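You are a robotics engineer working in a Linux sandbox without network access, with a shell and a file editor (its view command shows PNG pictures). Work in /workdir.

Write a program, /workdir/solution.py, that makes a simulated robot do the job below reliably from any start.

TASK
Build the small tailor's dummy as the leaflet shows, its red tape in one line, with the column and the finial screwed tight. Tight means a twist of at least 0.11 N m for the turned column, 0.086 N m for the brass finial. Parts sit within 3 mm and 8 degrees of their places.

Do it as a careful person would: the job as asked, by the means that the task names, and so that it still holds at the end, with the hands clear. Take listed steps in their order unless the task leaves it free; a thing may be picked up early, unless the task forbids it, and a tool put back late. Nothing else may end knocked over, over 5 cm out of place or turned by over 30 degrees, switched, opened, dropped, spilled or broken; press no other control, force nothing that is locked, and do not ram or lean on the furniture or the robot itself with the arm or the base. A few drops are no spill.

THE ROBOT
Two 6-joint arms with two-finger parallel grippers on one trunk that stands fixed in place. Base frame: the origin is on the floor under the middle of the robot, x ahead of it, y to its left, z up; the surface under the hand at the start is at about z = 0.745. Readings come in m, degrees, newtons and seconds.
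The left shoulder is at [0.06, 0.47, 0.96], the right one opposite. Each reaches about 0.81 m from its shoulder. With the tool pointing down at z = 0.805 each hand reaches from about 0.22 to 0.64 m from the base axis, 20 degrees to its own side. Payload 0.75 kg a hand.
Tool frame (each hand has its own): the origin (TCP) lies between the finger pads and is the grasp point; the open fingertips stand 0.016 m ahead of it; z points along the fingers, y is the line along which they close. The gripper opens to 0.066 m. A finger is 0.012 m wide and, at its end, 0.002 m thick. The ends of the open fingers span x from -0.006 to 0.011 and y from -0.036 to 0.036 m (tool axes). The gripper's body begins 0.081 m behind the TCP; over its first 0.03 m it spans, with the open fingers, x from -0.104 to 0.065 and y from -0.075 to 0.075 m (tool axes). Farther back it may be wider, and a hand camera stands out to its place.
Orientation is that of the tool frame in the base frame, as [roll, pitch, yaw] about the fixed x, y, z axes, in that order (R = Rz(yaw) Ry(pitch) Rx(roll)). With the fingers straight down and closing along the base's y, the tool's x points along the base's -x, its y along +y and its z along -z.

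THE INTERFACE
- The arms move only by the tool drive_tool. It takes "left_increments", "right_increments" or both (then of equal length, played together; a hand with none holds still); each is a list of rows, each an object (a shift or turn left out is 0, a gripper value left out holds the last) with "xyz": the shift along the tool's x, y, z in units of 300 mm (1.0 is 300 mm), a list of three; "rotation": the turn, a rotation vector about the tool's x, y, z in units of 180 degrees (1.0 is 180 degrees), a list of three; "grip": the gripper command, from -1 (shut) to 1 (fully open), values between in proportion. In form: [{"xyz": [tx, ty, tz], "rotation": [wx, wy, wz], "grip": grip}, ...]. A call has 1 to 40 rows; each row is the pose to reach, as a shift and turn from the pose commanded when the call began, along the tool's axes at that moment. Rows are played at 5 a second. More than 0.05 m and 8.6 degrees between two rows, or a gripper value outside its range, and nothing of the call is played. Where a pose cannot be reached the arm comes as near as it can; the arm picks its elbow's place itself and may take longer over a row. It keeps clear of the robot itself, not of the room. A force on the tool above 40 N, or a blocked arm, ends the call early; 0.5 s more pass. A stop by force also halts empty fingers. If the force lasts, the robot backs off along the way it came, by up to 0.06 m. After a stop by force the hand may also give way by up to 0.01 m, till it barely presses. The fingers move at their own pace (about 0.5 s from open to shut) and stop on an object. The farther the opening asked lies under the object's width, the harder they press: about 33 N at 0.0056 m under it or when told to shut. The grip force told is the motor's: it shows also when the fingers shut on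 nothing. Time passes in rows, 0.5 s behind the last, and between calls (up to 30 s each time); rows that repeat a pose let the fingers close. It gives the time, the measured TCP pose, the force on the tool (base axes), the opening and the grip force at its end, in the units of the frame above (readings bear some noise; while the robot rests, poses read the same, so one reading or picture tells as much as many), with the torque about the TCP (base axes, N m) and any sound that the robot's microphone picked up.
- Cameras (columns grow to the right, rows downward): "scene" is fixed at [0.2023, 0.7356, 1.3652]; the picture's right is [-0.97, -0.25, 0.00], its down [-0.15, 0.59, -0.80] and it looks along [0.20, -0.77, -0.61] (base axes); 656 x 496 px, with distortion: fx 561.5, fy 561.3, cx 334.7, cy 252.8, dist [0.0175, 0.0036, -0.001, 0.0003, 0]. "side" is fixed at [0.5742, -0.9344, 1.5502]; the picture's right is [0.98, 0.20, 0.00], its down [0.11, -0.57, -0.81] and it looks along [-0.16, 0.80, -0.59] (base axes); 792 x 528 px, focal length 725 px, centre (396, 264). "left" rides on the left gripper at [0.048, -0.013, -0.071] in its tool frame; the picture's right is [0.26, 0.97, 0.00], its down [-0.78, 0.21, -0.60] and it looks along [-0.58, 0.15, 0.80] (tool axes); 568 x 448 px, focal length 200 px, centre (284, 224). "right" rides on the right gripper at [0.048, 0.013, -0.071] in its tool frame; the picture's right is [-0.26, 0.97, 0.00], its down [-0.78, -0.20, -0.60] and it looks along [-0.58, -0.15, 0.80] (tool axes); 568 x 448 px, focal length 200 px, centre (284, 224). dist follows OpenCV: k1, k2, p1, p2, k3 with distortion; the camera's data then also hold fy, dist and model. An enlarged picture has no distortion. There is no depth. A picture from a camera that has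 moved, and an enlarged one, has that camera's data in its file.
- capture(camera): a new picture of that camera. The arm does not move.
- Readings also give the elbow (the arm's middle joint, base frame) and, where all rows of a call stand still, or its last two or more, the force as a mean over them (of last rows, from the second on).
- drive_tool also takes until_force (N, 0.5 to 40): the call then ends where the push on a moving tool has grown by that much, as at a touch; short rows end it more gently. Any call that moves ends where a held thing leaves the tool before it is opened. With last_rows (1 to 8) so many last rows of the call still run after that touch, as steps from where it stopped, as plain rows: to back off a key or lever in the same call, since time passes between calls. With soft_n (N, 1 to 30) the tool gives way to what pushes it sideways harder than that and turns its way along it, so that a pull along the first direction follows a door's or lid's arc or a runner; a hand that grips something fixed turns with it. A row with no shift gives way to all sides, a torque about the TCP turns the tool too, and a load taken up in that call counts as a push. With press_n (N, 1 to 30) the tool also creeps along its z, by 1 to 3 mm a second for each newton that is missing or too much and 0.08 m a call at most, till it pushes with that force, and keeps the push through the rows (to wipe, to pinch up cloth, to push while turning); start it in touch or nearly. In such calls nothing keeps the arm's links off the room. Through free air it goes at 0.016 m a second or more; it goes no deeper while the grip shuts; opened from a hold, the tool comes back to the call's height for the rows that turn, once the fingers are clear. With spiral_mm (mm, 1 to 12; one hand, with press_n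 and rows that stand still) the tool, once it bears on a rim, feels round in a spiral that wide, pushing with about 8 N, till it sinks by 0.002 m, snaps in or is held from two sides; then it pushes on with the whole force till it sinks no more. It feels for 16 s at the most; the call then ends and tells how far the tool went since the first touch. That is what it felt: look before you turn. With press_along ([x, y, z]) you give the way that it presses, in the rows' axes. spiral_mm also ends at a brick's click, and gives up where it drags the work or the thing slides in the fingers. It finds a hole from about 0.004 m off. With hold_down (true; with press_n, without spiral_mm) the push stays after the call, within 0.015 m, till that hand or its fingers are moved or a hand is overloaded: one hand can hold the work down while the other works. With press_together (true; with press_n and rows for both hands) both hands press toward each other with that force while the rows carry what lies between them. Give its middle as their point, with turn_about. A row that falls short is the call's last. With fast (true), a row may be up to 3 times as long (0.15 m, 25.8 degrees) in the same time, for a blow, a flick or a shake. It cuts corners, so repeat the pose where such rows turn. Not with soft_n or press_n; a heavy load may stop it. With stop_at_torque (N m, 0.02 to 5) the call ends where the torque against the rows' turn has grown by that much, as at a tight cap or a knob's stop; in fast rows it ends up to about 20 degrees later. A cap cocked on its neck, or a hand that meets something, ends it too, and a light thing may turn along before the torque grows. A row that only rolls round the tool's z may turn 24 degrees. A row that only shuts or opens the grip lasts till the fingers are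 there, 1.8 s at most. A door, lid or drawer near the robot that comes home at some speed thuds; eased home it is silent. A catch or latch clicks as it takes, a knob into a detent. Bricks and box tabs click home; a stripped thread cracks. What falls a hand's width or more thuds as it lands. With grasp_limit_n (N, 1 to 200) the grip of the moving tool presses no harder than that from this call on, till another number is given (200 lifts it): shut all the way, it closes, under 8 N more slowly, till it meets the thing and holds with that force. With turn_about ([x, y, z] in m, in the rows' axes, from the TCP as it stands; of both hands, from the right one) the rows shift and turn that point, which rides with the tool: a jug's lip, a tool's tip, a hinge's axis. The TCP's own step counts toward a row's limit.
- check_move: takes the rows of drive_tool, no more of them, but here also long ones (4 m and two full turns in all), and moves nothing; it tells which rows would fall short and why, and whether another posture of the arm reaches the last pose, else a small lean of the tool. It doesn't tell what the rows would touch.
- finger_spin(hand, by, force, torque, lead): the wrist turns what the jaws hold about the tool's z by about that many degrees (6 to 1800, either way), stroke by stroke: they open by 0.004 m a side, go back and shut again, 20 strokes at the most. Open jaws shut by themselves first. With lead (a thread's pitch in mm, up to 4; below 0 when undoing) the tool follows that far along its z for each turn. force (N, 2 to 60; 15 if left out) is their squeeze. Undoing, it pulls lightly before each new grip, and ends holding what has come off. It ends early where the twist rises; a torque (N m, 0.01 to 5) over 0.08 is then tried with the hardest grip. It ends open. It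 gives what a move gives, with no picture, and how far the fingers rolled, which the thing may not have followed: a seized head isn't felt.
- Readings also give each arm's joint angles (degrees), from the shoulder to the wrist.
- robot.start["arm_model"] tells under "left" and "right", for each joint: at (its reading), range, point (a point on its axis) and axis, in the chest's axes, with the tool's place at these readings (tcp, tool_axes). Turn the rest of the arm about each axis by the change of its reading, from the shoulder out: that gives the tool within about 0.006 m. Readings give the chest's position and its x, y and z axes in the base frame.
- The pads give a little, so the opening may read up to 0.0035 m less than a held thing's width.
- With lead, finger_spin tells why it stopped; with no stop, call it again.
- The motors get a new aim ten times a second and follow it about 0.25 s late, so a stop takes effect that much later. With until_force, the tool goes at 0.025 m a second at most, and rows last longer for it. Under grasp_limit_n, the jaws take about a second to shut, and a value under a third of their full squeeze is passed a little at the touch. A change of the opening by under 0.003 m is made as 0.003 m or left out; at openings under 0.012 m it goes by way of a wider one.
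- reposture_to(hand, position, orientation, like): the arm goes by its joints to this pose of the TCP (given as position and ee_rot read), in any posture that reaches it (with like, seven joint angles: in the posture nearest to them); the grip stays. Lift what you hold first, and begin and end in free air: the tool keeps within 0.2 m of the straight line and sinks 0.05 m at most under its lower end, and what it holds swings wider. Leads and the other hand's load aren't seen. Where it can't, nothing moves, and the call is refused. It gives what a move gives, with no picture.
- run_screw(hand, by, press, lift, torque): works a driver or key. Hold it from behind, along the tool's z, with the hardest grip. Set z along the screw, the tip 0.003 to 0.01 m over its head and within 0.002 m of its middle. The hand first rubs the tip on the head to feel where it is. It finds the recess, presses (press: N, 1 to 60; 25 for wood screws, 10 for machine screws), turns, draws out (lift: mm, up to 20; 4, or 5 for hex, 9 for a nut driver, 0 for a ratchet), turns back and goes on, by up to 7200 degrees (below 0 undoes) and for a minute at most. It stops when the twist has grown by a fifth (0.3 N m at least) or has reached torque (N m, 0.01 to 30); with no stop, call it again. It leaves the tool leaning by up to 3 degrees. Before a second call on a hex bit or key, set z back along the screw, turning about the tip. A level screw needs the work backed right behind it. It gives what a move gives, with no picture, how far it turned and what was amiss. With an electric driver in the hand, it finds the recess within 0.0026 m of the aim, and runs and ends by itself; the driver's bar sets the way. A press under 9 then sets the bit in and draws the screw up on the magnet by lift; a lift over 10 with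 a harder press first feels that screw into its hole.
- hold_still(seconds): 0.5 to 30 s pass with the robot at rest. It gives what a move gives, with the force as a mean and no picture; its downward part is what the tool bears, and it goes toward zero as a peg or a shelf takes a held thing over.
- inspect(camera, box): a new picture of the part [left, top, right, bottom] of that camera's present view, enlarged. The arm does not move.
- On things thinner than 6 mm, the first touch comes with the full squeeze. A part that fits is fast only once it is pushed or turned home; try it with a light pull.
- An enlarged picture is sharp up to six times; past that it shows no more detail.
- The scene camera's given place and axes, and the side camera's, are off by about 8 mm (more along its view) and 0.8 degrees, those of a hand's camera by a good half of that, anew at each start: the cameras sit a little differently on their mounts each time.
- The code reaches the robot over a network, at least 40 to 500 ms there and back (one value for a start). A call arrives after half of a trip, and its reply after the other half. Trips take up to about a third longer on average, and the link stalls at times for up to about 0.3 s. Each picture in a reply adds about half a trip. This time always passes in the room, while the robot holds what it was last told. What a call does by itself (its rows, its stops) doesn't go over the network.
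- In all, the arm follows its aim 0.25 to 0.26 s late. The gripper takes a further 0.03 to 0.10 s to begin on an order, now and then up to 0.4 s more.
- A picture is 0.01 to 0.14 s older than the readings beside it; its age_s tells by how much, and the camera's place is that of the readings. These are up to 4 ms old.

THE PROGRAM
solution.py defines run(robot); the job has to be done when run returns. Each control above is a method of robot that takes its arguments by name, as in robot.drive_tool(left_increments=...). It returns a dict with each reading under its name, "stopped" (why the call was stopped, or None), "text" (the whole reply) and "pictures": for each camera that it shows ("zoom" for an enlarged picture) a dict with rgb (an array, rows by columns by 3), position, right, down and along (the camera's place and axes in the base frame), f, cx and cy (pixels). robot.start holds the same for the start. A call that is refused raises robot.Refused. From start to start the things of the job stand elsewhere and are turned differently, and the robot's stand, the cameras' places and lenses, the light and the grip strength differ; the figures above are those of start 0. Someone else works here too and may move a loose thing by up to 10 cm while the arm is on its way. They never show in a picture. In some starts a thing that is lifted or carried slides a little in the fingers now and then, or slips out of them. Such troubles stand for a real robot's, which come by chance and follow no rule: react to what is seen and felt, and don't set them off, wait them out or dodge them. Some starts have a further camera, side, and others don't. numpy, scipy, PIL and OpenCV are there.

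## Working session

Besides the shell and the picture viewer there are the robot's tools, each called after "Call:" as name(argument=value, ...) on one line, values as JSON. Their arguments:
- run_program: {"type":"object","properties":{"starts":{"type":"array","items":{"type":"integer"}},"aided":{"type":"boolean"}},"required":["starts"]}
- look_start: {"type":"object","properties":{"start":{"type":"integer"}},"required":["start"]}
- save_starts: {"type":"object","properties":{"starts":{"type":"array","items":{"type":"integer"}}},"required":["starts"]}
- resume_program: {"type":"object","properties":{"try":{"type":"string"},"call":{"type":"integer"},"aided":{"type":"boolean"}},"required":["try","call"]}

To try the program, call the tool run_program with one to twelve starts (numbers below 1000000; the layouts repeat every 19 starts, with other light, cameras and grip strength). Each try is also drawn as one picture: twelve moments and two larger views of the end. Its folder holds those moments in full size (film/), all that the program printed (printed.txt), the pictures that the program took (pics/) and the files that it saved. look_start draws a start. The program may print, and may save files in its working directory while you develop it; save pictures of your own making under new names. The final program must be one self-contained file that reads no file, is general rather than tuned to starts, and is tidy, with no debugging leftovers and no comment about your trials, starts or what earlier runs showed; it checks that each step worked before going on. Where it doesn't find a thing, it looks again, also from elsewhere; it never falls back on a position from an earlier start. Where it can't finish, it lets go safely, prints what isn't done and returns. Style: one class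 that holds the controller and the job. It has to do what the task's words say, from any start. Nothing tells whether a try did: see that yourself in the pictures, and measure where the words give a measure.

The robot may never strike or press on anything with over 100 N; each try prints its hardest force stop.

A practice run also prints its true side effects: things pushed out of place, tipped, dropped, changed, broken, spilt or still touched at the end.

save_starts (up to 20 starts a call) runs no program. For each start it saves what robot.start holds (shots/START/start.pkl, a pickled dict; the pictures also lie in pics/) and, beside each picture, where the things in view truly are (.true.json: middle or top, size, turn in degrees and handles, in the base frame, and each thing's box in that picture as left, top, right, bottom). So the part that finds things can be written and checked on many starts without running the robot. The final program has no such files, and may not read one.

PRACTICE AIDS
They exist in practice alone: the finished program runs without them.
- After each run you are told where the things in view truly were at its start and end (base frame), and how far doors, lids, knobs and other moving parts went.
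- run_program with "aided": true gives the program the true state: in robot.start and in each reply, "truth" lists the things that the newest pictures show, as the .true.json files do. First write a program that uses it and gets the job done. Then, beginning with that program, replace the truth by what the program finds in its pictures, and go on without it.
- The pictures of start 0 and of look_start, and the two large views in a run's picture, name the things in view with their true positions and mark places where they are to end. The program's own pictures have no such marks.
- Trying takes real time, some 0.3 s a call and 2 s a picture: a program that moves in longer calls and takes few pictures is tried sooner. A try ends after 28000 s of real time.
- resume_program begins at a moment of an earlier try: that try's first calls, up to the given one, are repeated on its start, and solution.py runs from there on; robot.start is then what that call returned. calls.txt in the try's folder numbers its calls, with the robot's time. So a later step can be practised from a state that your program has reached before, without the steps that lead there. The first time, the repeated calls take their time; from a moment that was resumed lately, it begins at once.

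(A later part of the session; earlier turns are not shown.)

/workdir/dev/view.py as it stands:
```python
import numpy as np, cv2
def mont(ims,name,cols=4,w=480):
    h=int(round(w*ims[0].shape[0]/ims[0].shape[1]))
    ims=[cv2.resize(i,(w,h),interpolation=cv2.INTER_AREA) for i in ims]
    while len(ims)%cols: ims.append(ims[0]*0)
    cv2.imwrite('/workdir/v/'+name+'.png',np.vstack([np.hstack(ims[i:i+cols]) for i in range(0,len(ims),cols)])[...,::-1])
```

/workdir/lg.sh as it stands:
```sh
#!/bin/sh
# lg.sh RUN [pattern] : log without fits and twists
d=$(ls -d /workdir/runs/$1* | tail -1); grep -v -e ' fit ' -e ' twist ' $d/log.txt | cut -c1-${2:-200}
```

Call:
run_program(starts=[5,7,8,11,13,14], aided=true)

```text
start 5: the program ran to its end; ended at 1345 s after 1076 calls; force stops 0; side effects: none; picture: runs/030_start5/film.png
truly, at the start (base frame, m): dummy foot middle [0.351, 0.115, 0.76], turned 154.0 degrees; brass collar middle [0.508, 0.094, 0.75], turned -78.0 degrees; hip block middle [0.371, -0.263, 0.772], turned 115.0 degrees; waist block middle [0.447, 0.267, 0.77], turned 178.0 degrees; chest block middle [0.311, -0.079, 0.768], turned -13.0 degrees; shoulder block middle [0.412, 0.411, 0.771], turned -42.0 degrees; neck block middle [0.506, 0.331, 0.764], turned 135.0 degrees; neck disc middle [0.486, 0.536, 0.75], turned -16.0 degrees; turned column middle [0.335, 0.303, 0.761], turned -144.0 degrees; brass finial middle [0.313, 0.389, 0.759], turned -142.0 degrees; leaflet middle [0.712, 0.172, 0.878], turned -91.0 degrees
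truly, at the end (base frame, m): dummy foot middle [0.35, 0.115, 0.76], turned 154.0 degrees; brass collar middle [0.35, 0.115, 0.827], turned -87.0 degrees; hip block middle [0.35, 0.115, 0.86], turned -137.0 degrees; waist block middle [0.35, 0.115, 0.902], turned -137.0 degrees; chest block middle [0.348, 0.117, 0.941], turned -137.0 degrees; shoulder block middle [0.349, 0.117, 0.981], turned -137.0 degrees; neck block middle [0.35, 0.115, 1.016], turned -139.0 degrees; neck disc middle [0.349, 0.115, 1.024], turned -95.0 degrees; turned column middle [0.35, 0.115, 0.808], turned -151.0 degrees; brass finial middle [0.35, 0.115, 1.044], turned 105.0 degrees; new rubber middle [0.344, -0.79, 0.765], turned -90.0 degrees; wooden rest middle [0.344, -0.79, 0.753], turned -90.0 degrees; clamp bar middle [0.44, -0.79, 0.751], turned -87.0 degrees
[85 t90] survey hip(4.9,3.1,0.5,-0.1,0) chest(4.2,2.3,0.5,-0.1,0) neck(3,2.4,0,0.7,0)* leaflet (-1,6,-0) cpu 28
The dummy is built.
[1076 t1344] end cpu 93 hip -137 wai -137 che -137 sho -137 nec -139

start 7: the program ran to its end; ended at 460 s after 413 calls; force stops 0; side effects: df finial is still touched; picture: runs/030_start7/film.png
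truly, at the start (base frame, m): dummy foot middle [0.493, 0.039, 0.76], turned 11.0 degrees; brass collar middle [0.369, 0.24, 0.75], turned 155.0 degrees; hip block middle [0.383, -0.145, 0.772], turned -21.0 degrees; waist block middle [0.338, 0.402, 0.77], turned 16.0 degrees; chest block middle [0.533, -0.106, 0.768], turned 105.0 degrees; shoulder block middle [0.443, 0.331, 0.771], turned 89.0 degrees; neck block middle [0.307, 0.101, 0.764], turned 94.0 degrees; neck disc middle [0.436, 0.524, 0.75], turned 93.0 degrees; turned column middle [0.494, 0.224, 0.761], turned 141.0 degrees; brass finial middle [0.197, 0.505, 0.759], turned -102.0 degrees; leaflet middle [0.696, 0.171, 0.878], turned -90.0 degrees
truly, at the end (base frame, m): dummy foot middle [0.399, 0.152, 0.76], turned -1.0 degrees; brass collar middle [0.348, 0.301, 0.75], turned 159.0 degrees; hip block middle [0.383, -0.145, 0.772], turned -21.0 degrees; waist block middle [0.338, 0.402, 0.77], turned 16.0 degrees; chest block middle [0.248, 0.02, 0.768], turned 159.0 degrees; shoulder block middle [0.443, 0.331, 0.771], turned 89.0 degrees; neck block middle [0.307, 0.101, 0.764], turned 94.0 degrees; neck disc middle [0.436, 0.524, 0.75], turned 93.0 degrees; turned column middle [0.487, 0.235, 0.785], turned 125.0 degrees; brass finial middle [0.195, 0.504, 0.789], turned -103.0 degrees; new rubber middle [0.344, -0.74, 0.765], turned -90.0 degrees; wooden rest middle [0.344, -0.74, 0.753], turned -90.0 degrees; clamp bar middle [0.44, -0.74, 0.751], turned -87.0 degrees
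[132 t118] survey neck(2,0.4,-0.1,-3.5,0)* leaflet (-4,9,-1) cpu 31
[178 t177] recover Trouble('the left arm was stopped: stopped in row 24 (left hand): the held thing left the tool; the commanded pose is now the measured one') creep:1090 < slide_foot:1577 < place_foot:1569
Trouble: the left arm was stopped: stopped in row 24 (left hand): the held thing left the tool; the commanded pose is now the measured one.
[178 t177] forget foot(-8.7,18,4.3,0,0.5) put_back
[205 t207] recover Trouble('the column has slipped') check_hold:1495 < pick:1516 < relay:1538 < prepare:1548
Trouble: the column has slipped.
[320 t364] recover Trouble('the finial has slipped') check_hold:1495 < pick:1516 < relay:1538 < prepare:1548
Trouble: the finial has slipped.
[367 t410] recover Trouble('the finial has slipped') check_hold:1495 < pick:1516 < relay:1538 < prepare:1548
Trouble: the finial has slipped.
[413 t456] recover Trouble('the finial has slipped') check_hold:1495 < pick:1516 < relay:1538 < prepare:1548
[413 t456] EXC RuntimeError('enough') build:107 < run:1832 < job:67 < launch:114
[413 t456] end cpu 53 hip -21 wai 16 che 159 sho 89 nec 94

start 8: the program ran to its end; ended at 706 s after 503 calls; force stops 0; side effects: none; picture: runs/030_start8/film.png
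truly, at the start (base frame, m): dummy foot middle [0.263, 0.228, 0.76], turned -91.0 degrees; brass collar middle [0.258, 0.376, 0.75], turned -76.0 degrees; hip block middle [0.435, -0.03, 0.772], turned -85.0 degrees; waist block middle [0.535, 0.39, 0.77], turned -83.0 degrees; chest block middle [0.24, 0.059, 0.768], turned 19.0 degrees; shoulder block middle [0.414, 0.454, 0.771], turned -20.0 degrees; neck block middle [0.455, 0.253, 0.764], turned 88.0 degrees; neck disc middle [0.217, 0.481, 0.75], turned 134.0 degrees; turned column middle [0.524, 0.152, 0.761], turned -125.0 degrees; brass finial middle [0.441, 0.377, 0.759], turned -29.0 degrees; leaflet middle [0.704, 0.132, 0.878], turned -84.0 degrees
truly, at the end (base frame, m): dummy foot middle [0.262, 0.229, 0.76], turned -91.0 degrees; brass collar middle [0.262, 0.228, 0.827], turned -51.0 degrees; hip block middle [0.263, 0.229, 0.86], turned -106.0 degrees; waist block middle [0.535, 0.39, 0.77], turned -83.0 degrees; chest block middle [0.24, 0.059, 0.768], turned 19.0 degrees; shoulder block middle [0.414, 0.454, 0.771], turned -20.0 degrees; neck block middle [0.455, 0.253, 0.764], turned 88.0 degrees; neck disc middle [0.217, 0.481, 0.75], turned 134.0 degrees; turned column middle [0.262, 0.229, 0.808], turned -114.0 degrees; brass finial middle [0.441, 0.377, 0.759], turned -29.0 degrees; new rubber middle [0.344, -0.74, 0.765], turned -90.0 degrees; wooden rest middle [0.344, -0.74, 0.753], turned -90.0 degrees; clamp bar middle [0.44, -0.74, 0.751], turned -87.0 degrees
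[108 t134] survey neck(-0.2,-0.3,-0,0.3,0)* leaflet (-3,-2,-0) cpu 40
[479 t675] recover Trouble('the collar is not where it was') look_at_top:1622 < verify:1754 < add:1783 < build:1799
Trouble: the collar is not where it was.
[491 t694] recover Trouble('the collar is not where it was') look_at_top:1622 < verify:1754 < add:1766 < build:1799
Trouble: the collar is not where it was.
[497 t694] recover Trouble('the collar is not where it was') look_at_top:1622 < verify:1754 < add:1766 < build:1799
Trouble: the collar is not where it was.
[503 t694] recover Trouble('the collar is not where it was') look_at_top:1622 < verify:1754 < add:1766 < build:1799
Trouble: the collar is not where it was.
Not fitted: hip, waist, chest, shoulder, neck, disc, finial.
[503 t694] end cpu 58 hip -106 wai -83 che 19 sho -20 nec 88

start 11: the program ran to its end; ended at 2093 s after 1299 calls; force stops 0; side effects: none; picture: runs/030_start11/film.png
truly, at the start (base frame, m): dummy foot middle [0.449, 0.313, 0.76], turned -11.0 degrees; brass collar middle [0.35, 0.643, 0.75], turned 94.0 degrees; hip block middle [0.387, 0.112, 0.772], turned -105.0 degrees; waist block middle [0.268, 0.522, 0.77], turned 134.0 degrees; chest block middle [0.369, -0.112, 0.768], turned -131.0 degrees; shoulder block middle [0.478, 0.511, 0.771], turned 58.0 degrees; neck block middle [0.474, 0.009, 0.764], turned -90.0 degrees; neck disc middle [0.481, 0.167, 0.75], turned -52.0 degrees; turned column middle [0.579, 0.275, 0.761], turned 71.0 degrees; brass finial middle [0.457, 0.094, 0.759], turned 2.0 degrees; leaflet middle [0.745, 0.219, 0.878], turned -90.0 degrees
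truly, at the end (base frame, m): dummy foot middle [0.345, 0.238, 0.76], turned -4.0 degrees; brass collar middle [0.345, 0.237, 0.827], turned 26.0 degrees; hip block middle [0.346, 0.237, 0.86], turned -117.0 degrees; waist block middle [0.346, 0.236, 0.902], turned -117.0 degrees; chest block middle [0.343, 0.238, 0.941], turned -117.0 degrees; shoulder block middle [0.344, 0.237, 0.981], turned -117.0 degrees; neck block middle [0.346, 0.236, 1.016], turned -118.0 degrees; neck disc middle [0.345, 0.237, 1.024], turned 146.0 degrees; turned column middle [0.345, 0.238, 0.808], turned -113.0 degrees; brass finial middle [0.346, 0.236, 1.044], turned -103.0 degrees; new rubber middle [0.394, -0.74, 0.765], turned -90.0 degrees; wooden rest middle [0.394, -0.74, 0.753], turned -90.0 degrees; clamp bar middle [0.49, -0.74, 0.751], turned -87.0 degrees
[89 t125] survey leaflet (-8,-9,1) cpu 26
[105 t145] forget foot(70.5,-36.2,-0.1,0,0.1) confirm
[105 t145] recover Trouble('the foot is not where it was') confirm:1487 < take_hold:1504 < slide_foot:1576
Trouble: the foot is not where it was.
[763 t1223] recover Trouble('the shoulder does not go on') insert:1663 < add:1775 < build:1799
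Trouble: the shoulder does not go on.
The dummy is built.
[1299 t2092] end cpu 116 hip -117 wai -117 che -117 sho -117 nec -118

start 13: the program ran to its end; ended at 1435 s after 1220 calls; force stops 2, the hardest at 42 N; side effects: none; picture: runs/030_start13/film.png
truly, at the start (base frame, m): dummy foot middle [0.319, 0.199, 0.76], turned 172.0 degrees; brass collar middle [0.548, 0.264, 0.75], turned 91.0 degrees; hip block middle [0.543, -0.154, 0.772], turned 133.0 degrees; waist block middle [0.403, 0.512, 0.77], turned 58.0 degrees; chest block middle [0.36, 0.037, 0.768], turned -175.0 degrees; shoulder block middle [0.305, 0.386, 0.771], turned -40.0 degrees; neck block middle [0.332, -0.101, 0.764], turned 39.0 degrees; neck disc middle [0.493, 0.163, 0.75], turned -159.0 degrees; turned column middle [0.556, -0.025, 0.761], turned 10.0 degrees; brass finial middle [0.517, 0.448, 0.759], turned -163.0 degrees; leaflet middle [0.703, 0.293, 0.878], turned -89.0 degrees
truly, at the end (base frame, m): dummy foot middle [0.318, 0.2, 0.76], turned 172.0 degrees; brass collar middle [0.318, 0.199, 0.827], turned 92.0 degrees; hip block middle [0.319, 0.199, 0.86], turned -111.0 degrees; waist block middle [0.319, 0.199, 0.902], turned -111.0 degrees; chest block middle [0.315, 0.2, 0.941], turned -110.0 degrees; shoulder block middle [0.316, 0.199, 0.981], turned -110.0 degrees; neck block middle [0.54, 0.443, 0.764], turned 174.0 degrees; neck disc middle [0.541, 0.443, 0.772], turned 127.0 degrees; turned column middle [0.318, 0.2, 0.808], turned 82.0 degrees; brass finial middle [0.514, 0.458, 0.759], turned 105.0 degrees; new rubber middle [0.344, -0.69, 0.765], turned -90.0 degrees; wooden rest middle [0.344, -0.69, 0.753], turned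 -90.0 degrees; clamp bar middle [0.44, -0.69, 0.751], turned -87.0 degrees; leaflet middle [0.703, 0.293, 0.878], turned -89.0 degrees
[89 t95] survey column(1,4.5,-0.5,0.4,-0) collar(-0.8,5.1,0,0,0.1) hip(2.1,4.5,0.5,0.7,0) waist(-1.9,4.5,-0,0.5,0) disc(0.3,5.2,-0.3,0,0) finial(-2.1,5.2,0.5,0,0) leaflet (-7,9,0) cpu 35
[926 t1118] recover Trouble('the disc is not where it was') look_at_top:1622 < insert:1646 < add:1775 < build:1799
Trouble: the disc is not where it was.
[949 t1149] forget finial(-3.7,1.3,-12.4,0,1.2) withdraw
[1071 t1261] recover Trouble('the disc is not where it was') look_at_top:1622 < insert:1646 < add:1775 < build:1799
Trouble: the disc is not where it was.
[1135 t1330] recover Trouble('the disc is not where it was') look_at_top:1622 < insert:1646 < add:1775 < build:1799
Trouble: the disc is not where it was.
[1200 t1399] recover Trouble('the disc is not where it was') look_at_top:1622 < insert:1646 < add:1775 < build:1799
Trouble: the disc is not where it was.
Not fitted: finial.
[1220 t1435] end cpu 125 hip -111 wai -111 che -110 sho -110 nec 174

start 14: the program ran to its end; ended at 714 s after 628 calls; force stops 0; side effects: none; picture: runs/030_start14/film.png
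truly, at the start (base frame, m): dummy foot middle [0.476, -0.073, 0.76], turned 65.0 degrees; brass collar middle [0.548, 0.392, 0.75], turned -133.0 degrees; hip block middle [0.452, -0.307, 0.772], turned -92.0 degrees; waist block middle [0.546, 0.264, 0.77], turned 2.0 degrees; chest block middle [0.29, -0.243, 0.768], turned -4.0 degrees; shoulder block middle [0.377, 0.235, 0.771], turned -52.0 degrees; neck block middle [0.589, 0.115, 0.764], turned -51.0 degrees; neck disc middle [0.393, 0.07, 0.75], turned 158.0 degrees; turned column middle [0.285, 0.03, 0.761], turned -90.0 degrees; brass finial middle [0.517, 0.185, 0.759], turned 33.0 degrees; leaflet middle [0.753, 0.161, 0.878], turned -95.0 degrees
truly, at the end (base frame, m): dummy foot middle [0.352, 0.124, 0.76], turned 57.0 degrees; brass collar middle [0.353, 0.124, 0.827], turned -176.0 degrees; hip block middle [0.353, 0.124, 0.86], turned -116.0 degrees; waist block middle [0.546, 0.264, 0.77], turned 2.0 degrees; chest block middle [0.29, -0.243, 0.768], turned -4.0 degrees; shoulder block middle [0.377, 0.235, 0.771], turned -52.0 degrees; neck block middle [0.589, 0.115, 0.764], turned -51.0 degrees; neck disc middle [0.27, 0.217, 0.75], turned 153.0 degrees; turned column middle [0.352, 0.124, 0.808], turned 28.0 degrees; brass finial middle [0.517, 0.185, 0.759], turned 33.0 degrees; new rubber middle [0.394, -0.84, 0.765], turned -90.0 degrees; wooden rest middle [0.394, -0.84, 0.753], turned -90.0 degrees
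[96 t80] survey foot(1.4,4.5,-0.1,0,0) column(1.7,4.4,0.2,0.3,0.4) collar(0.2,4.5,0,0,0.1) waist(0.4,4.5,-0,0.1,0) shoulder(0.5,4.2,0.5,0.7,0) neck(1.2,4.9,0,2.1,0) finial(0.5,5,0.5,0,0) leaflet (-2,1,-1) cpu 24
[184 t191] recover Trouble('the right arm was stopped: stopped in row 18 (right hand): the arm was blocked; the commanded pose is now the measured one') creep:1090 < slide_foot:1577 < place_foot:1569
Trouble: the right arm was stopped: stopped in row 18 (right hand): the arm was blocked; the commanded pose is now the measured one.
[200 t210] forget foot(46.4,-82,-1.3,0,1.4) confirm
[200 t210] recover Trouble('the foot is not where it was') confirm:1487 < take_hold:1502 < slide_foot:1576
Trouble: the foot is not where it was.
[606 t696] recover Trouble('the collar is not where it was') look_at_top:1622 < verify:1754 < add:1783 < build:1799
Trouble: the collar is not where it was.
[620 t710] recover Trouble('the collar is not where it was') look_at_top:1622 < verify:1754 < add:1766 < build:1799
Trouble: the collar is not where it was.
[628 t710] recover Trouble('the collar is not where it was') look_at_top:1622 < verify:1754 < add:1766 < build:1799
[628 t710] EXC RuntimeError('enough') build:107 < run:1832 < job:67 < launch:114
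[628 t710] end cpu 51 hip -116 wai 2 che -4 sho -52 nec -51
```

```bash
cd /workdir; ./lg.sh 030_start7 | sed -n 10,140p
```

```text
[46 t52] watch left True
[72 t68] watch left True
[93 t83] watch left True
[102 t83] found left finial(-0.1,0.1,0.5,0,0) 
[110 t101] watch right True
[119 t109] watch right True
[127 t118] watch right True
[132 t118] survey foot(1.8,0.3,-0.1,0,0) column(1.7,-0.1,-0.4,0.2,0.2) collar(0.8,-0.8,0.1,0,0.2) hip(2,0.1,0.5,0.4,0) waist(0.6,-0.2,-0,0.2,0) chest(1.9,0.4,0.5,0.2,0) shoulder(0.8,0.8,0.5,-0.1,0) ne
[132 t118] survey neck(2,0.4,-0.1,-3.5,0)* leaflet (-4,9,-1) cpu 31
[133 t118] take left 0 collar(0.8,-0.8,0.1,0,0.2) collar [0.369, 0.24, 0.75] yaw 155.0 tilt 0
[148 t141] held gap 41.9 collar(1.6,-1.4,0.1,0,0.4) collar [0.369, 0.24, 0.75] yaw 155.0 tilt 0
[152 t143] check_hold collar(1.4,-1.6,0.4,0,0.3) -> collar(1.7,-1.8,0.1,0,1.4) moved (0.2,-0,-0.1,1,0.6,-0) gap 41.9
[152 t143] put collar [0.35 0.3  0.74]
[157 t147] check_hold collar(1.8,-0.9,-0.2,0,-1.8) -> collar(2.4,-1.2,-1,0,-1.7) moved (-0,-0,-0.1,0.4,-0,-0) gap 41.7
[159 t152] creep left 1 (0.4,-0.3,7.1) -> (0.3,-0.4,0.7) [-1.8, 0.5, 3.2]
[164 t155] put done collar(2,-1.1,-0,0,0) collar [0.348, 0.301, 0.75] yaw 159.0 tilt 0
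[165 t155] take left -15 foot(1.7,0.6,-0.1,0,0) foot [0.493, 0.039, 0.76] yaw 11.0 tilt 0
[177 t172] held gap 7.1 foot(1.7,0.3,-0.1,0,0.1) foot [0.493, 0.039, 0.76] yaw 11.0 tilt 0
[178 t172] STOPPED stopped in row 24 (left hand): the held thing left the tool; the commanded pose is now the measured one
[178 t177] recover Trouble('the left arm was stopped: stopped in row 24 (left hand): the held thing left the tool; the commanded pose is now the measured one') creep:1090 < slide_foot:1577 < place_foo
[178 t177] forget foot(-8.7,18,4.3,0,0.5) put_back
[187 t187] found scene foot(1.5,0.5,-0.1,0,0) 
[187 t187] take left -42 column(1.7,0.3,-0.4,0.2,0.2) column [0.494, 0.224, 0.761] yaw 141.0 tilt 93
[198 t205] held gap 8.5 column(2,1.6,-0.9,-10.1,0.8) column [0.493, 0.223, 0.761] yaw 152.0 tilt 93
[205 t207] check_hold column(1.4,1.8,-0.7,-11.4,0.2) -> column(0.9,1,-0.3,-12.2,-0.3) moved (0.3,0.4,0.1,-0.6,0.4,0) gap 8.5
[205 t207] recover Trouble('the column has slipped') check_hold:1495 < pick:1516 < relay:1538 < prepare:1548
[206 t212] creep left 1 (0,0,-30) -> (-0.4,-0.4,0.4) [0.1, 0.8, -1.5]
[206 t212] put column [0.53 0.2  0.76]
[214 t215] check_hold column(1,0.7,-0.3,-5.9,-0.4) -> column(0.2,0.9,-0.6,-4.8,-0.3) moved (-0,-0,-0,0,0,0) gap 8.5
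[216 t221] creep left 1 (0.2,1.5,7.1) -> (1.3,0,1.7) [-2.2, 1.7, 3.5]
[220 t225] put done column(2.5,4.4,-0.4,-83.5,0.1) column [0.491, 0.218, 0.761] yaw -135.0 tilt 93
[225 t234] take left 42 column(2.5,4.4,-0.4,-83.5,0.1) column [0.491, 0.218, 0.761] yaw -135.0 tilt 93
[236 t254] held gap 8.4 column(3.1,3.7,0.5,-83.9,-1) column [0.491, 0.218, 0.761] yaw -136.0 tilt 93
[239 t256] check_hold column(2.6,4.2,1.3,-84.7,-0.4) -> column(3.1,3.4,-0.2,-84.6,2.1) moved (0.4,0.2,-0.8,2.4,0.1,0) gap 8.4
[239 t256] put column [0.49 0.24 0.74]
[245 t266] check_hold column(2.2,3.6,-0.3,0,-0.7) -> column(2.3,2.2,-1,0,-0.8) moved (0,-1.1,-0.5,-0.2,-0,0) gap 8.4
[247 t272] creep left 1 (1.4,1.7,7.1) -> (-0.5,-2.4,1.4) [1.0, 0.0, 3.7]
[252 t275] put done column(2.5,4,0,0,0.1) column [0.487, 0.235, 0.785] yaw 125.0 tilt 0
[253 t275] take right -15 chest(4.3,3,0.5,0.3,0) chest [0.533, -0.106, 0.768] yaw 105.0 tilt 0
[268 t300] held gap 23.0 chest(3.4,3.2,-0.5,0.3,0) chest [0.534, -0.106, 0.769] yaw 105.0 tilt 0
[272 t302] check_hold chest(4,3.6,0.4,-0,0.4) -> chest(4,2.9,-0.4,-0.1,0.5) moved (-0.5,-0.3,0.3,0.2,-0,-0) gap 23.0
[272 t302] put chest [0.25 0.02 0.74]
[278 t309] check_hold chest(3.9,2.3,-0.9,-0,0.4) -> chest(3.5,1.1,-1,-0.2,-0.5) moved (0.1,0.1,0.2,-0.3,-0,-0.2) gap 23.0
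[280 t314] creep right 1 (-0.7,-1.9,4.6) -> (0.6,-0.3,0.9) [-1.3, -1.6, 2.1]
[285 t318] put done chest(3.6,2.2,0.5,-0.2,0) chest [0.248, 0.02, 0.768] yaw 159.0 tilt 0
[293 t338] watch left True
[296 t338] take left 30 finial(1.1,2.3,0.5,0,0) finial [0.197, 0.505, 0.759] yaw -102.0 tilt 0
[310 t362] held gap 23.4 finial(2.3,1.6,-0.5,0,0.1) finial [0.196, 0.505, 0.76] yaw -103.0 tilt 0
[320 t364] check_hold finial(1.4,1.8,-0.1,0,0.7) -> finial(1.7,1.5,-0,0,0.7) moved (0,-0,0,0,0,0) gap 23.4
[320 t364] recover Trouble('the finial has slipped') check_hold:1495 < pick:1516 < relay:1538 < prepare:1548
[321 t370] creep left 1 (0,0,-30) -> (0.1,0.8,0.5) [0.5, 0.0, -2.3]
[321 t370] put finial [0.2  0.51 0.74]
[332 t372] check_hold finial(2,1.7,-0.5,0,0.2) -> finial(2.4,1.4,0.3,0,0.2) moved (0,-0,0,-0,0,-0) gap 23.4
[334 t380] creep left 1 (-0.1,-0.3,7.8) -> (-0.4,0.3,0.6) [0.0, -1.0, 9.6]
[339 t384] put done finial(1.5,1.7,0.4,0,0.1) finial [0.196, 0.505, 0.759] yaw -103.0 tilt 0
[344 t392] take left 30 finial(1.5,1.7,0.4,0,0.1) finial [0.196, 0.505, 0.759] yaw -103.0 tilt 0
[357 t408] held gap 23.2 finial(1.5,1.4,-0.6,0,0.2) finial [0.196, 0.505, 0.76] yaw -103.0 tilt 0
[367 t410] check_hold finial(1.5,1.9,0.4,0,0.1) -> finial(2.6,1.6,-0.7,0,0.2) moved (0,0,-0,0,0,-0) gap 23.2
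[367 t410] recover Trouble('the finial has slipped') check_hold:1495 < pick:1516 < relay:1538 < prepare:1548
[368 t416] creep left 1 (0,0,-30) -> (-0.3,-0.7,-0) [-0.1, -0.4, -1.8]
[368 t416] put finial [0.2  0.51 0.74]
[379 t419] check_hold finial(1.6,2.2,-0.7,0,-0.5) -> finial(2.5,2,0.4,0,-0.4) moved (-0,-0,0,0,-0,0) gap 23.2
[381 t427] creep left 1 (-0.8,-0.1,7.6) -> (0.3,0.1,0.7) [-0.2, -1.4, 7.5]
[386 t431] put done finial(1.5,1.7,0.4,0,0.2) finial [0.196, 0.505, 0.759] yaw -103.0 tilt 0
[391 t439] take left 30 finial(1.5,1.7,0.4,0,0.2) finial [0.196, 0.505, 0.759] yaw -103.0 tilt 0
[403 t454] held gap 23.2 finial(1.6,1.5,-0.7,0,0.2) finial [0.196, 0.505, 0.76] yaw -103.0 tilt 0
[413 t456] check_hold finial(2.2,2.3,0.2,0,0.3) -> finial(2.1,2.1,0.3,0,0.3) moved (0,-0,-0,0,-0,0) gap 23.2
[413 t456] recover Trouble('the finial has slipped') check_hold:1495 < pick:1516 < relay:1538 < prepare:1548
[413 t456] EXC RuntimeError('enough') build:107 < run:1832 < job:67 < launch:114
[413 t456] end cpu 53 hip -21 wai 16 che 159 sho 89 nec 94
```

View /workdir/runs/030_start7/film.png

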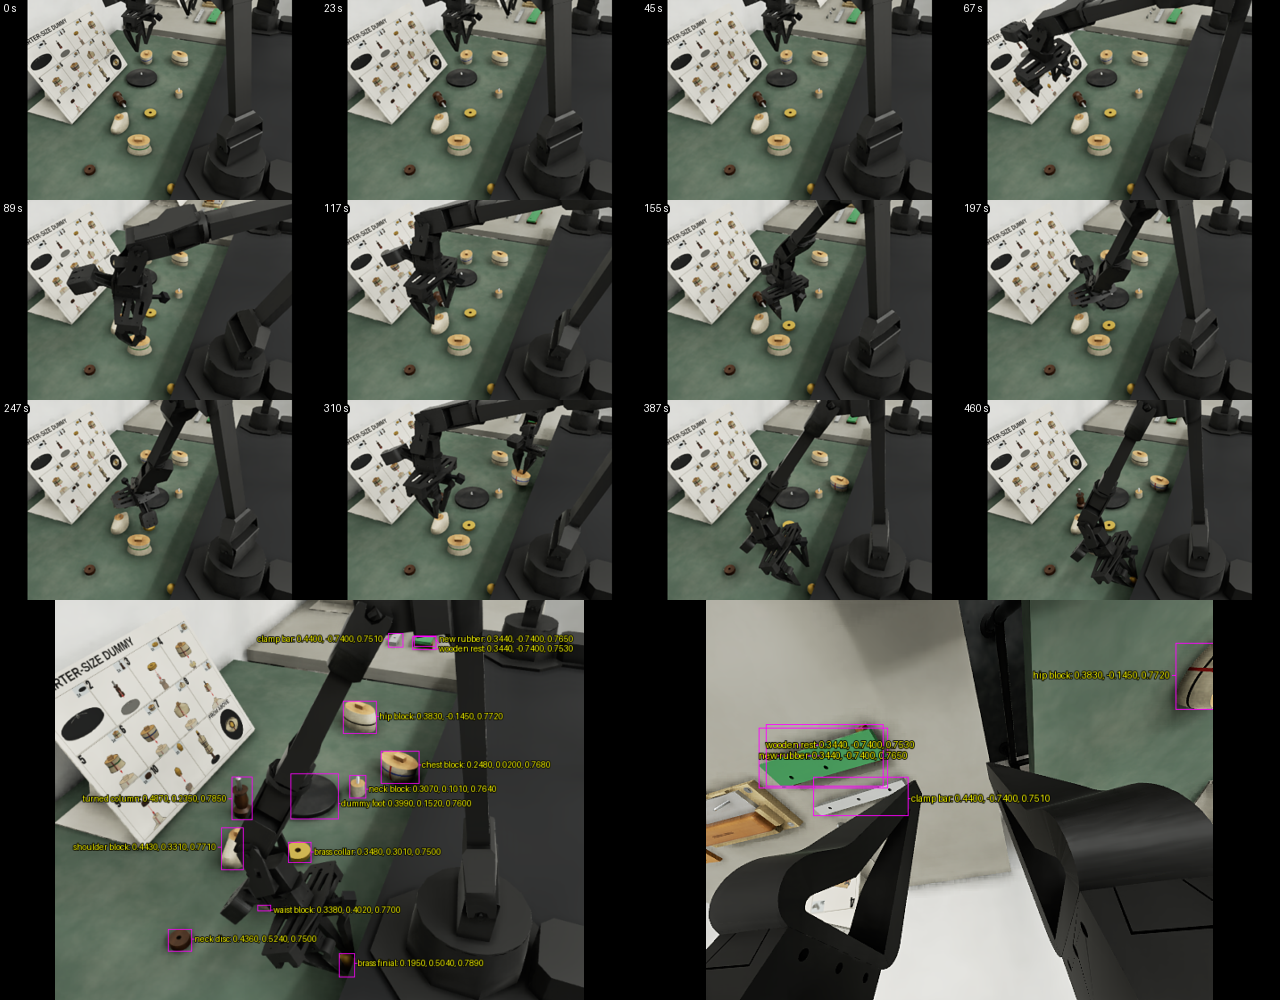

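```bash
cd /workdir; cat dev/bad.py; grep -n -e '^\[19[89]' -e '^\[20[0-5]' -e '^\[31[0-9]' -e '^\[320' runs/030_start7/log.txt | cut -c1-150; ls runs/030_start7/o | tr '\n' ' '
```

```text
import sys; sys.path.insert(0,'/workdir/dev')
from view import *
import cv2,glob,re,os
run=sorted(glob.glob('/workdir/runs/%s*'%sys.argv[1]))[-1]
log={int(l.split()[3]):l for l in open(run+'/log.txt') if ' fit ' in l}
if sys.argv[2][0].isdigit(): ids=list(map(int,sys.argv[2:]))
else:
    ids=[i for i,l in log.items() if re.search(sys.argv[2],l) and glob.glob(run+'/o/%03d_*'%i) and 'None' not in l]
    def near(l):
        m=re.search(r'\((.*)\)',l); return m and max(abs(float(x)) for x in m.group(1).split(',')[:3])<12
    ids=[i for i in ids if near(log[i])]
    ids=ids[::max(1,len(ids)//12)][:12]
ims=[]
for i in ids:
    im=cv2.imread(glob.glob(run+'/o/%03d_*'%i)[0])[...,::-1].copy(); cv2.putText(im,' '.join(log[i].split()[3:10]),(5,25),0,.75,(255,255,0),2); ims.append(im)
mont(ims,'a',4 if len(ims)>6 else 3,400 if len(ims)>6 else 520)
152:[198 t205] held gap 8.5 column(2,1.6,-0.9,-10.1,0.8) column [0.493, 0.223, 0.761] yaw 152.0 tilt 93
153:[200 t207]      fit 120 left column n 24 share 0.89 sur 0.4 column(1.6,2,-1.3,-12.6,0.2)
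154:[201 t207]      fit 121 side column None column(1,1.7,-0.4,-12.2,-0.3)
155:[202 t207]      fit 122 left column n 21 share 0.84 sur 0.0 column(0.9,1.9,-0.3,-12.2,-0.3)
156:[203 t207]      fit 123 side column None column(0.9,0.9,-0.3,-12.2,-0.3)
157:[204 t207]      fit 124 left column n 19 share 0.83 sur 0.1 column(0.9,1,-0.3,-12.2,-0.3)
158:[205 t207]      fit 125 side column None column(0.9,1,-0.3,-12.2,-0.3)
159:[205 t207] check_hold column(1.4,1.8,-0.7,-11.4,0.2) -> column(0.9,1,-0.3,-12.2,-0.3) moved (0.3,0.4,0.1,-0.6,0.4,0) gap 8.5
160:[205 t207] recover Trouble('the column has slipped') check_hold:1495 < pick:1516 < relay:1538 < prepare:1548
226:[310 t362] held gap 23.4 finial(2.3,1.6,-0.5,0,0.1) finial [0.196, 0.505, 0.76] yaw -103.0 tilt 0
227:[312 t364]      fit 170 left finial n 13 share 0.35 sur 0.6 finial(1.6,1.6,-0.1,0,0.7)
228:[313 t364]      fit 171 scene finial n 11 share 0.22 sur 0.4 finial(1.6,1.6,-0.1,0,0.7)
229:[314 t364]      fit 172 side finial None finial(1.6,1.6,-0.1,0,0.7)
230:[315 t364]      fit 173 left finial n 14 share 0.38 sur 0.1 finial(1.7,1.5,-0,0,0.7)
231:[316 t364]      fit 174 scene finial n 11 share 0.22 sur 0.1 finial(1.7,1.5,-0,0,0.7)
232:[317 t364]      fit 175 side finial None finial(1.7,1.5,-0,0,0.7)
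233:[318 t364]      fit 176 left finial n 12 share 0.38 sur 0.0 finial(1.7,1.5,-0,0,0.7)
234:[319 t364]      fit 177 scene finial n 12 share 0.24 sur 0.0 finial(1.7,1.5,-0,0,0.7)
235:[320 t364]      fit 178 side finial None finial(1.7,1.5,-0,0,0.7)
236:[320 t364] check_hold finial(1.4,1.8,-0.1,0,0.7) -> finial(1.7,1.5,-0,0,0.7) moved (0,-0,0,0,0,0) gap 23.4
237:[320 t364] recover Trouble('the finial has slipped') check_hold:1495 < pick:1516 < relay:1538 < prepare:1548
002_left_left.jpg 014_scene_shoulder.jpg 019_scene_waist.jpg 027_scene_chest.jpg 037_scene_finial.jpg 038_scene_finial.jpg 039_scene_finial.jpg 040_scene_finial.jpg 041_scene_finial.jpg 042_scene_finial.jpg 046_side_finial.jpg 047_side_finial.jpg 048_side_finial.jpg 049_side_finial.jpg 054_scene_finial.jpg 055_scene_finial.jpg 056_scene_finial.jpg 057_side_finial.jpg 058_side_finial.jpg 059_side_finial.jpg 060_side_finial.jpg 064_scene_finial.jpg 065_scene_finial.jpg 066_scene_finial.jpg 067_scene_finial.jpg 068_scene_finial.jpg 069_side_finial.jpg 070_side_finial.jpg 071_side_finial.jpg 072_side_finial.jpg 076_left_collar.jpg 077_left_finial.jpg 081_side_finial.jpg 106_side_collar.jpg 117_side_column.jpg 119_side_column.jpg 121_side_column.jpg 122_left_column.jpg 123_side_column.jpg 124_left_column.jpg 125_side_column.jpg 126_left_column.jpg 127_side_column.jpg 128_left_column.jpg 129_side_column.jpg 130_left_column.jpg 131_side_column.jpg 133_side_column.jpg 137_side_column.jpg 166_side_finial.jpg 168_scene_finial.jpg 169_side_finial.jpg 170_left_finial.jpg 171_scene_finial.jpg 172_side_finial.jpg 173_left_finial.jpg 174_scene_finial.jpg 175_side_finial.jpg 176_left_finial.jpg 177_scene_finial.jpg 178_side_finial.jpg 179_left_finial.jpg 180_scene_finial.jpg 181_side_finial.jpg 182_left_finial.jpg 183_scene_finial.jpg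 184_side_finial.jpg 185_left_finial.jpg 186_scene_finial.jpg 187_side_finial.jpg 190_side_finial.jpg 193_side_finial.jpg 195_scene_finial.jpg 196_side_finial.jpg 197_left_finial.jpg 198_scene_finial.jpg 199_side_finial.jpg 200_left_finial.jpg 201_scene_finial.jpg 202_side_finial.jpg 203_left_finial.jpg 204_scene_finial.jpg 205_side_finial.jpg 206_left_finial.jpg 207_scene_finial.jpg 208_side_finial.jpg 209_left_finial.jpg 210_scene_finial.jpg 211_side_finial.jpg 212_left_finial.jpg 213_scene_finial.jpg 214_side_finial.jpg 217_side_finial.jpg 220_side_finial.jpg 222_scene_finial.jpg 223_side_finial.jpg 224_left_finial.jpg 225_scene_finial.jpg 226_side_finial.jpg 227_left_finial.jpg 228_scene_finial.jpg 229_side_finial.jpg 230_left_finial.jpg 231_scene_finial.jpg 232_side_finial.jpg 
```

```bash
cd /workdir; python3 dev/bad.py 030_start7 2 121 122 124 37 76 77 168 170 171 172 106
```

```text
(no output)
```

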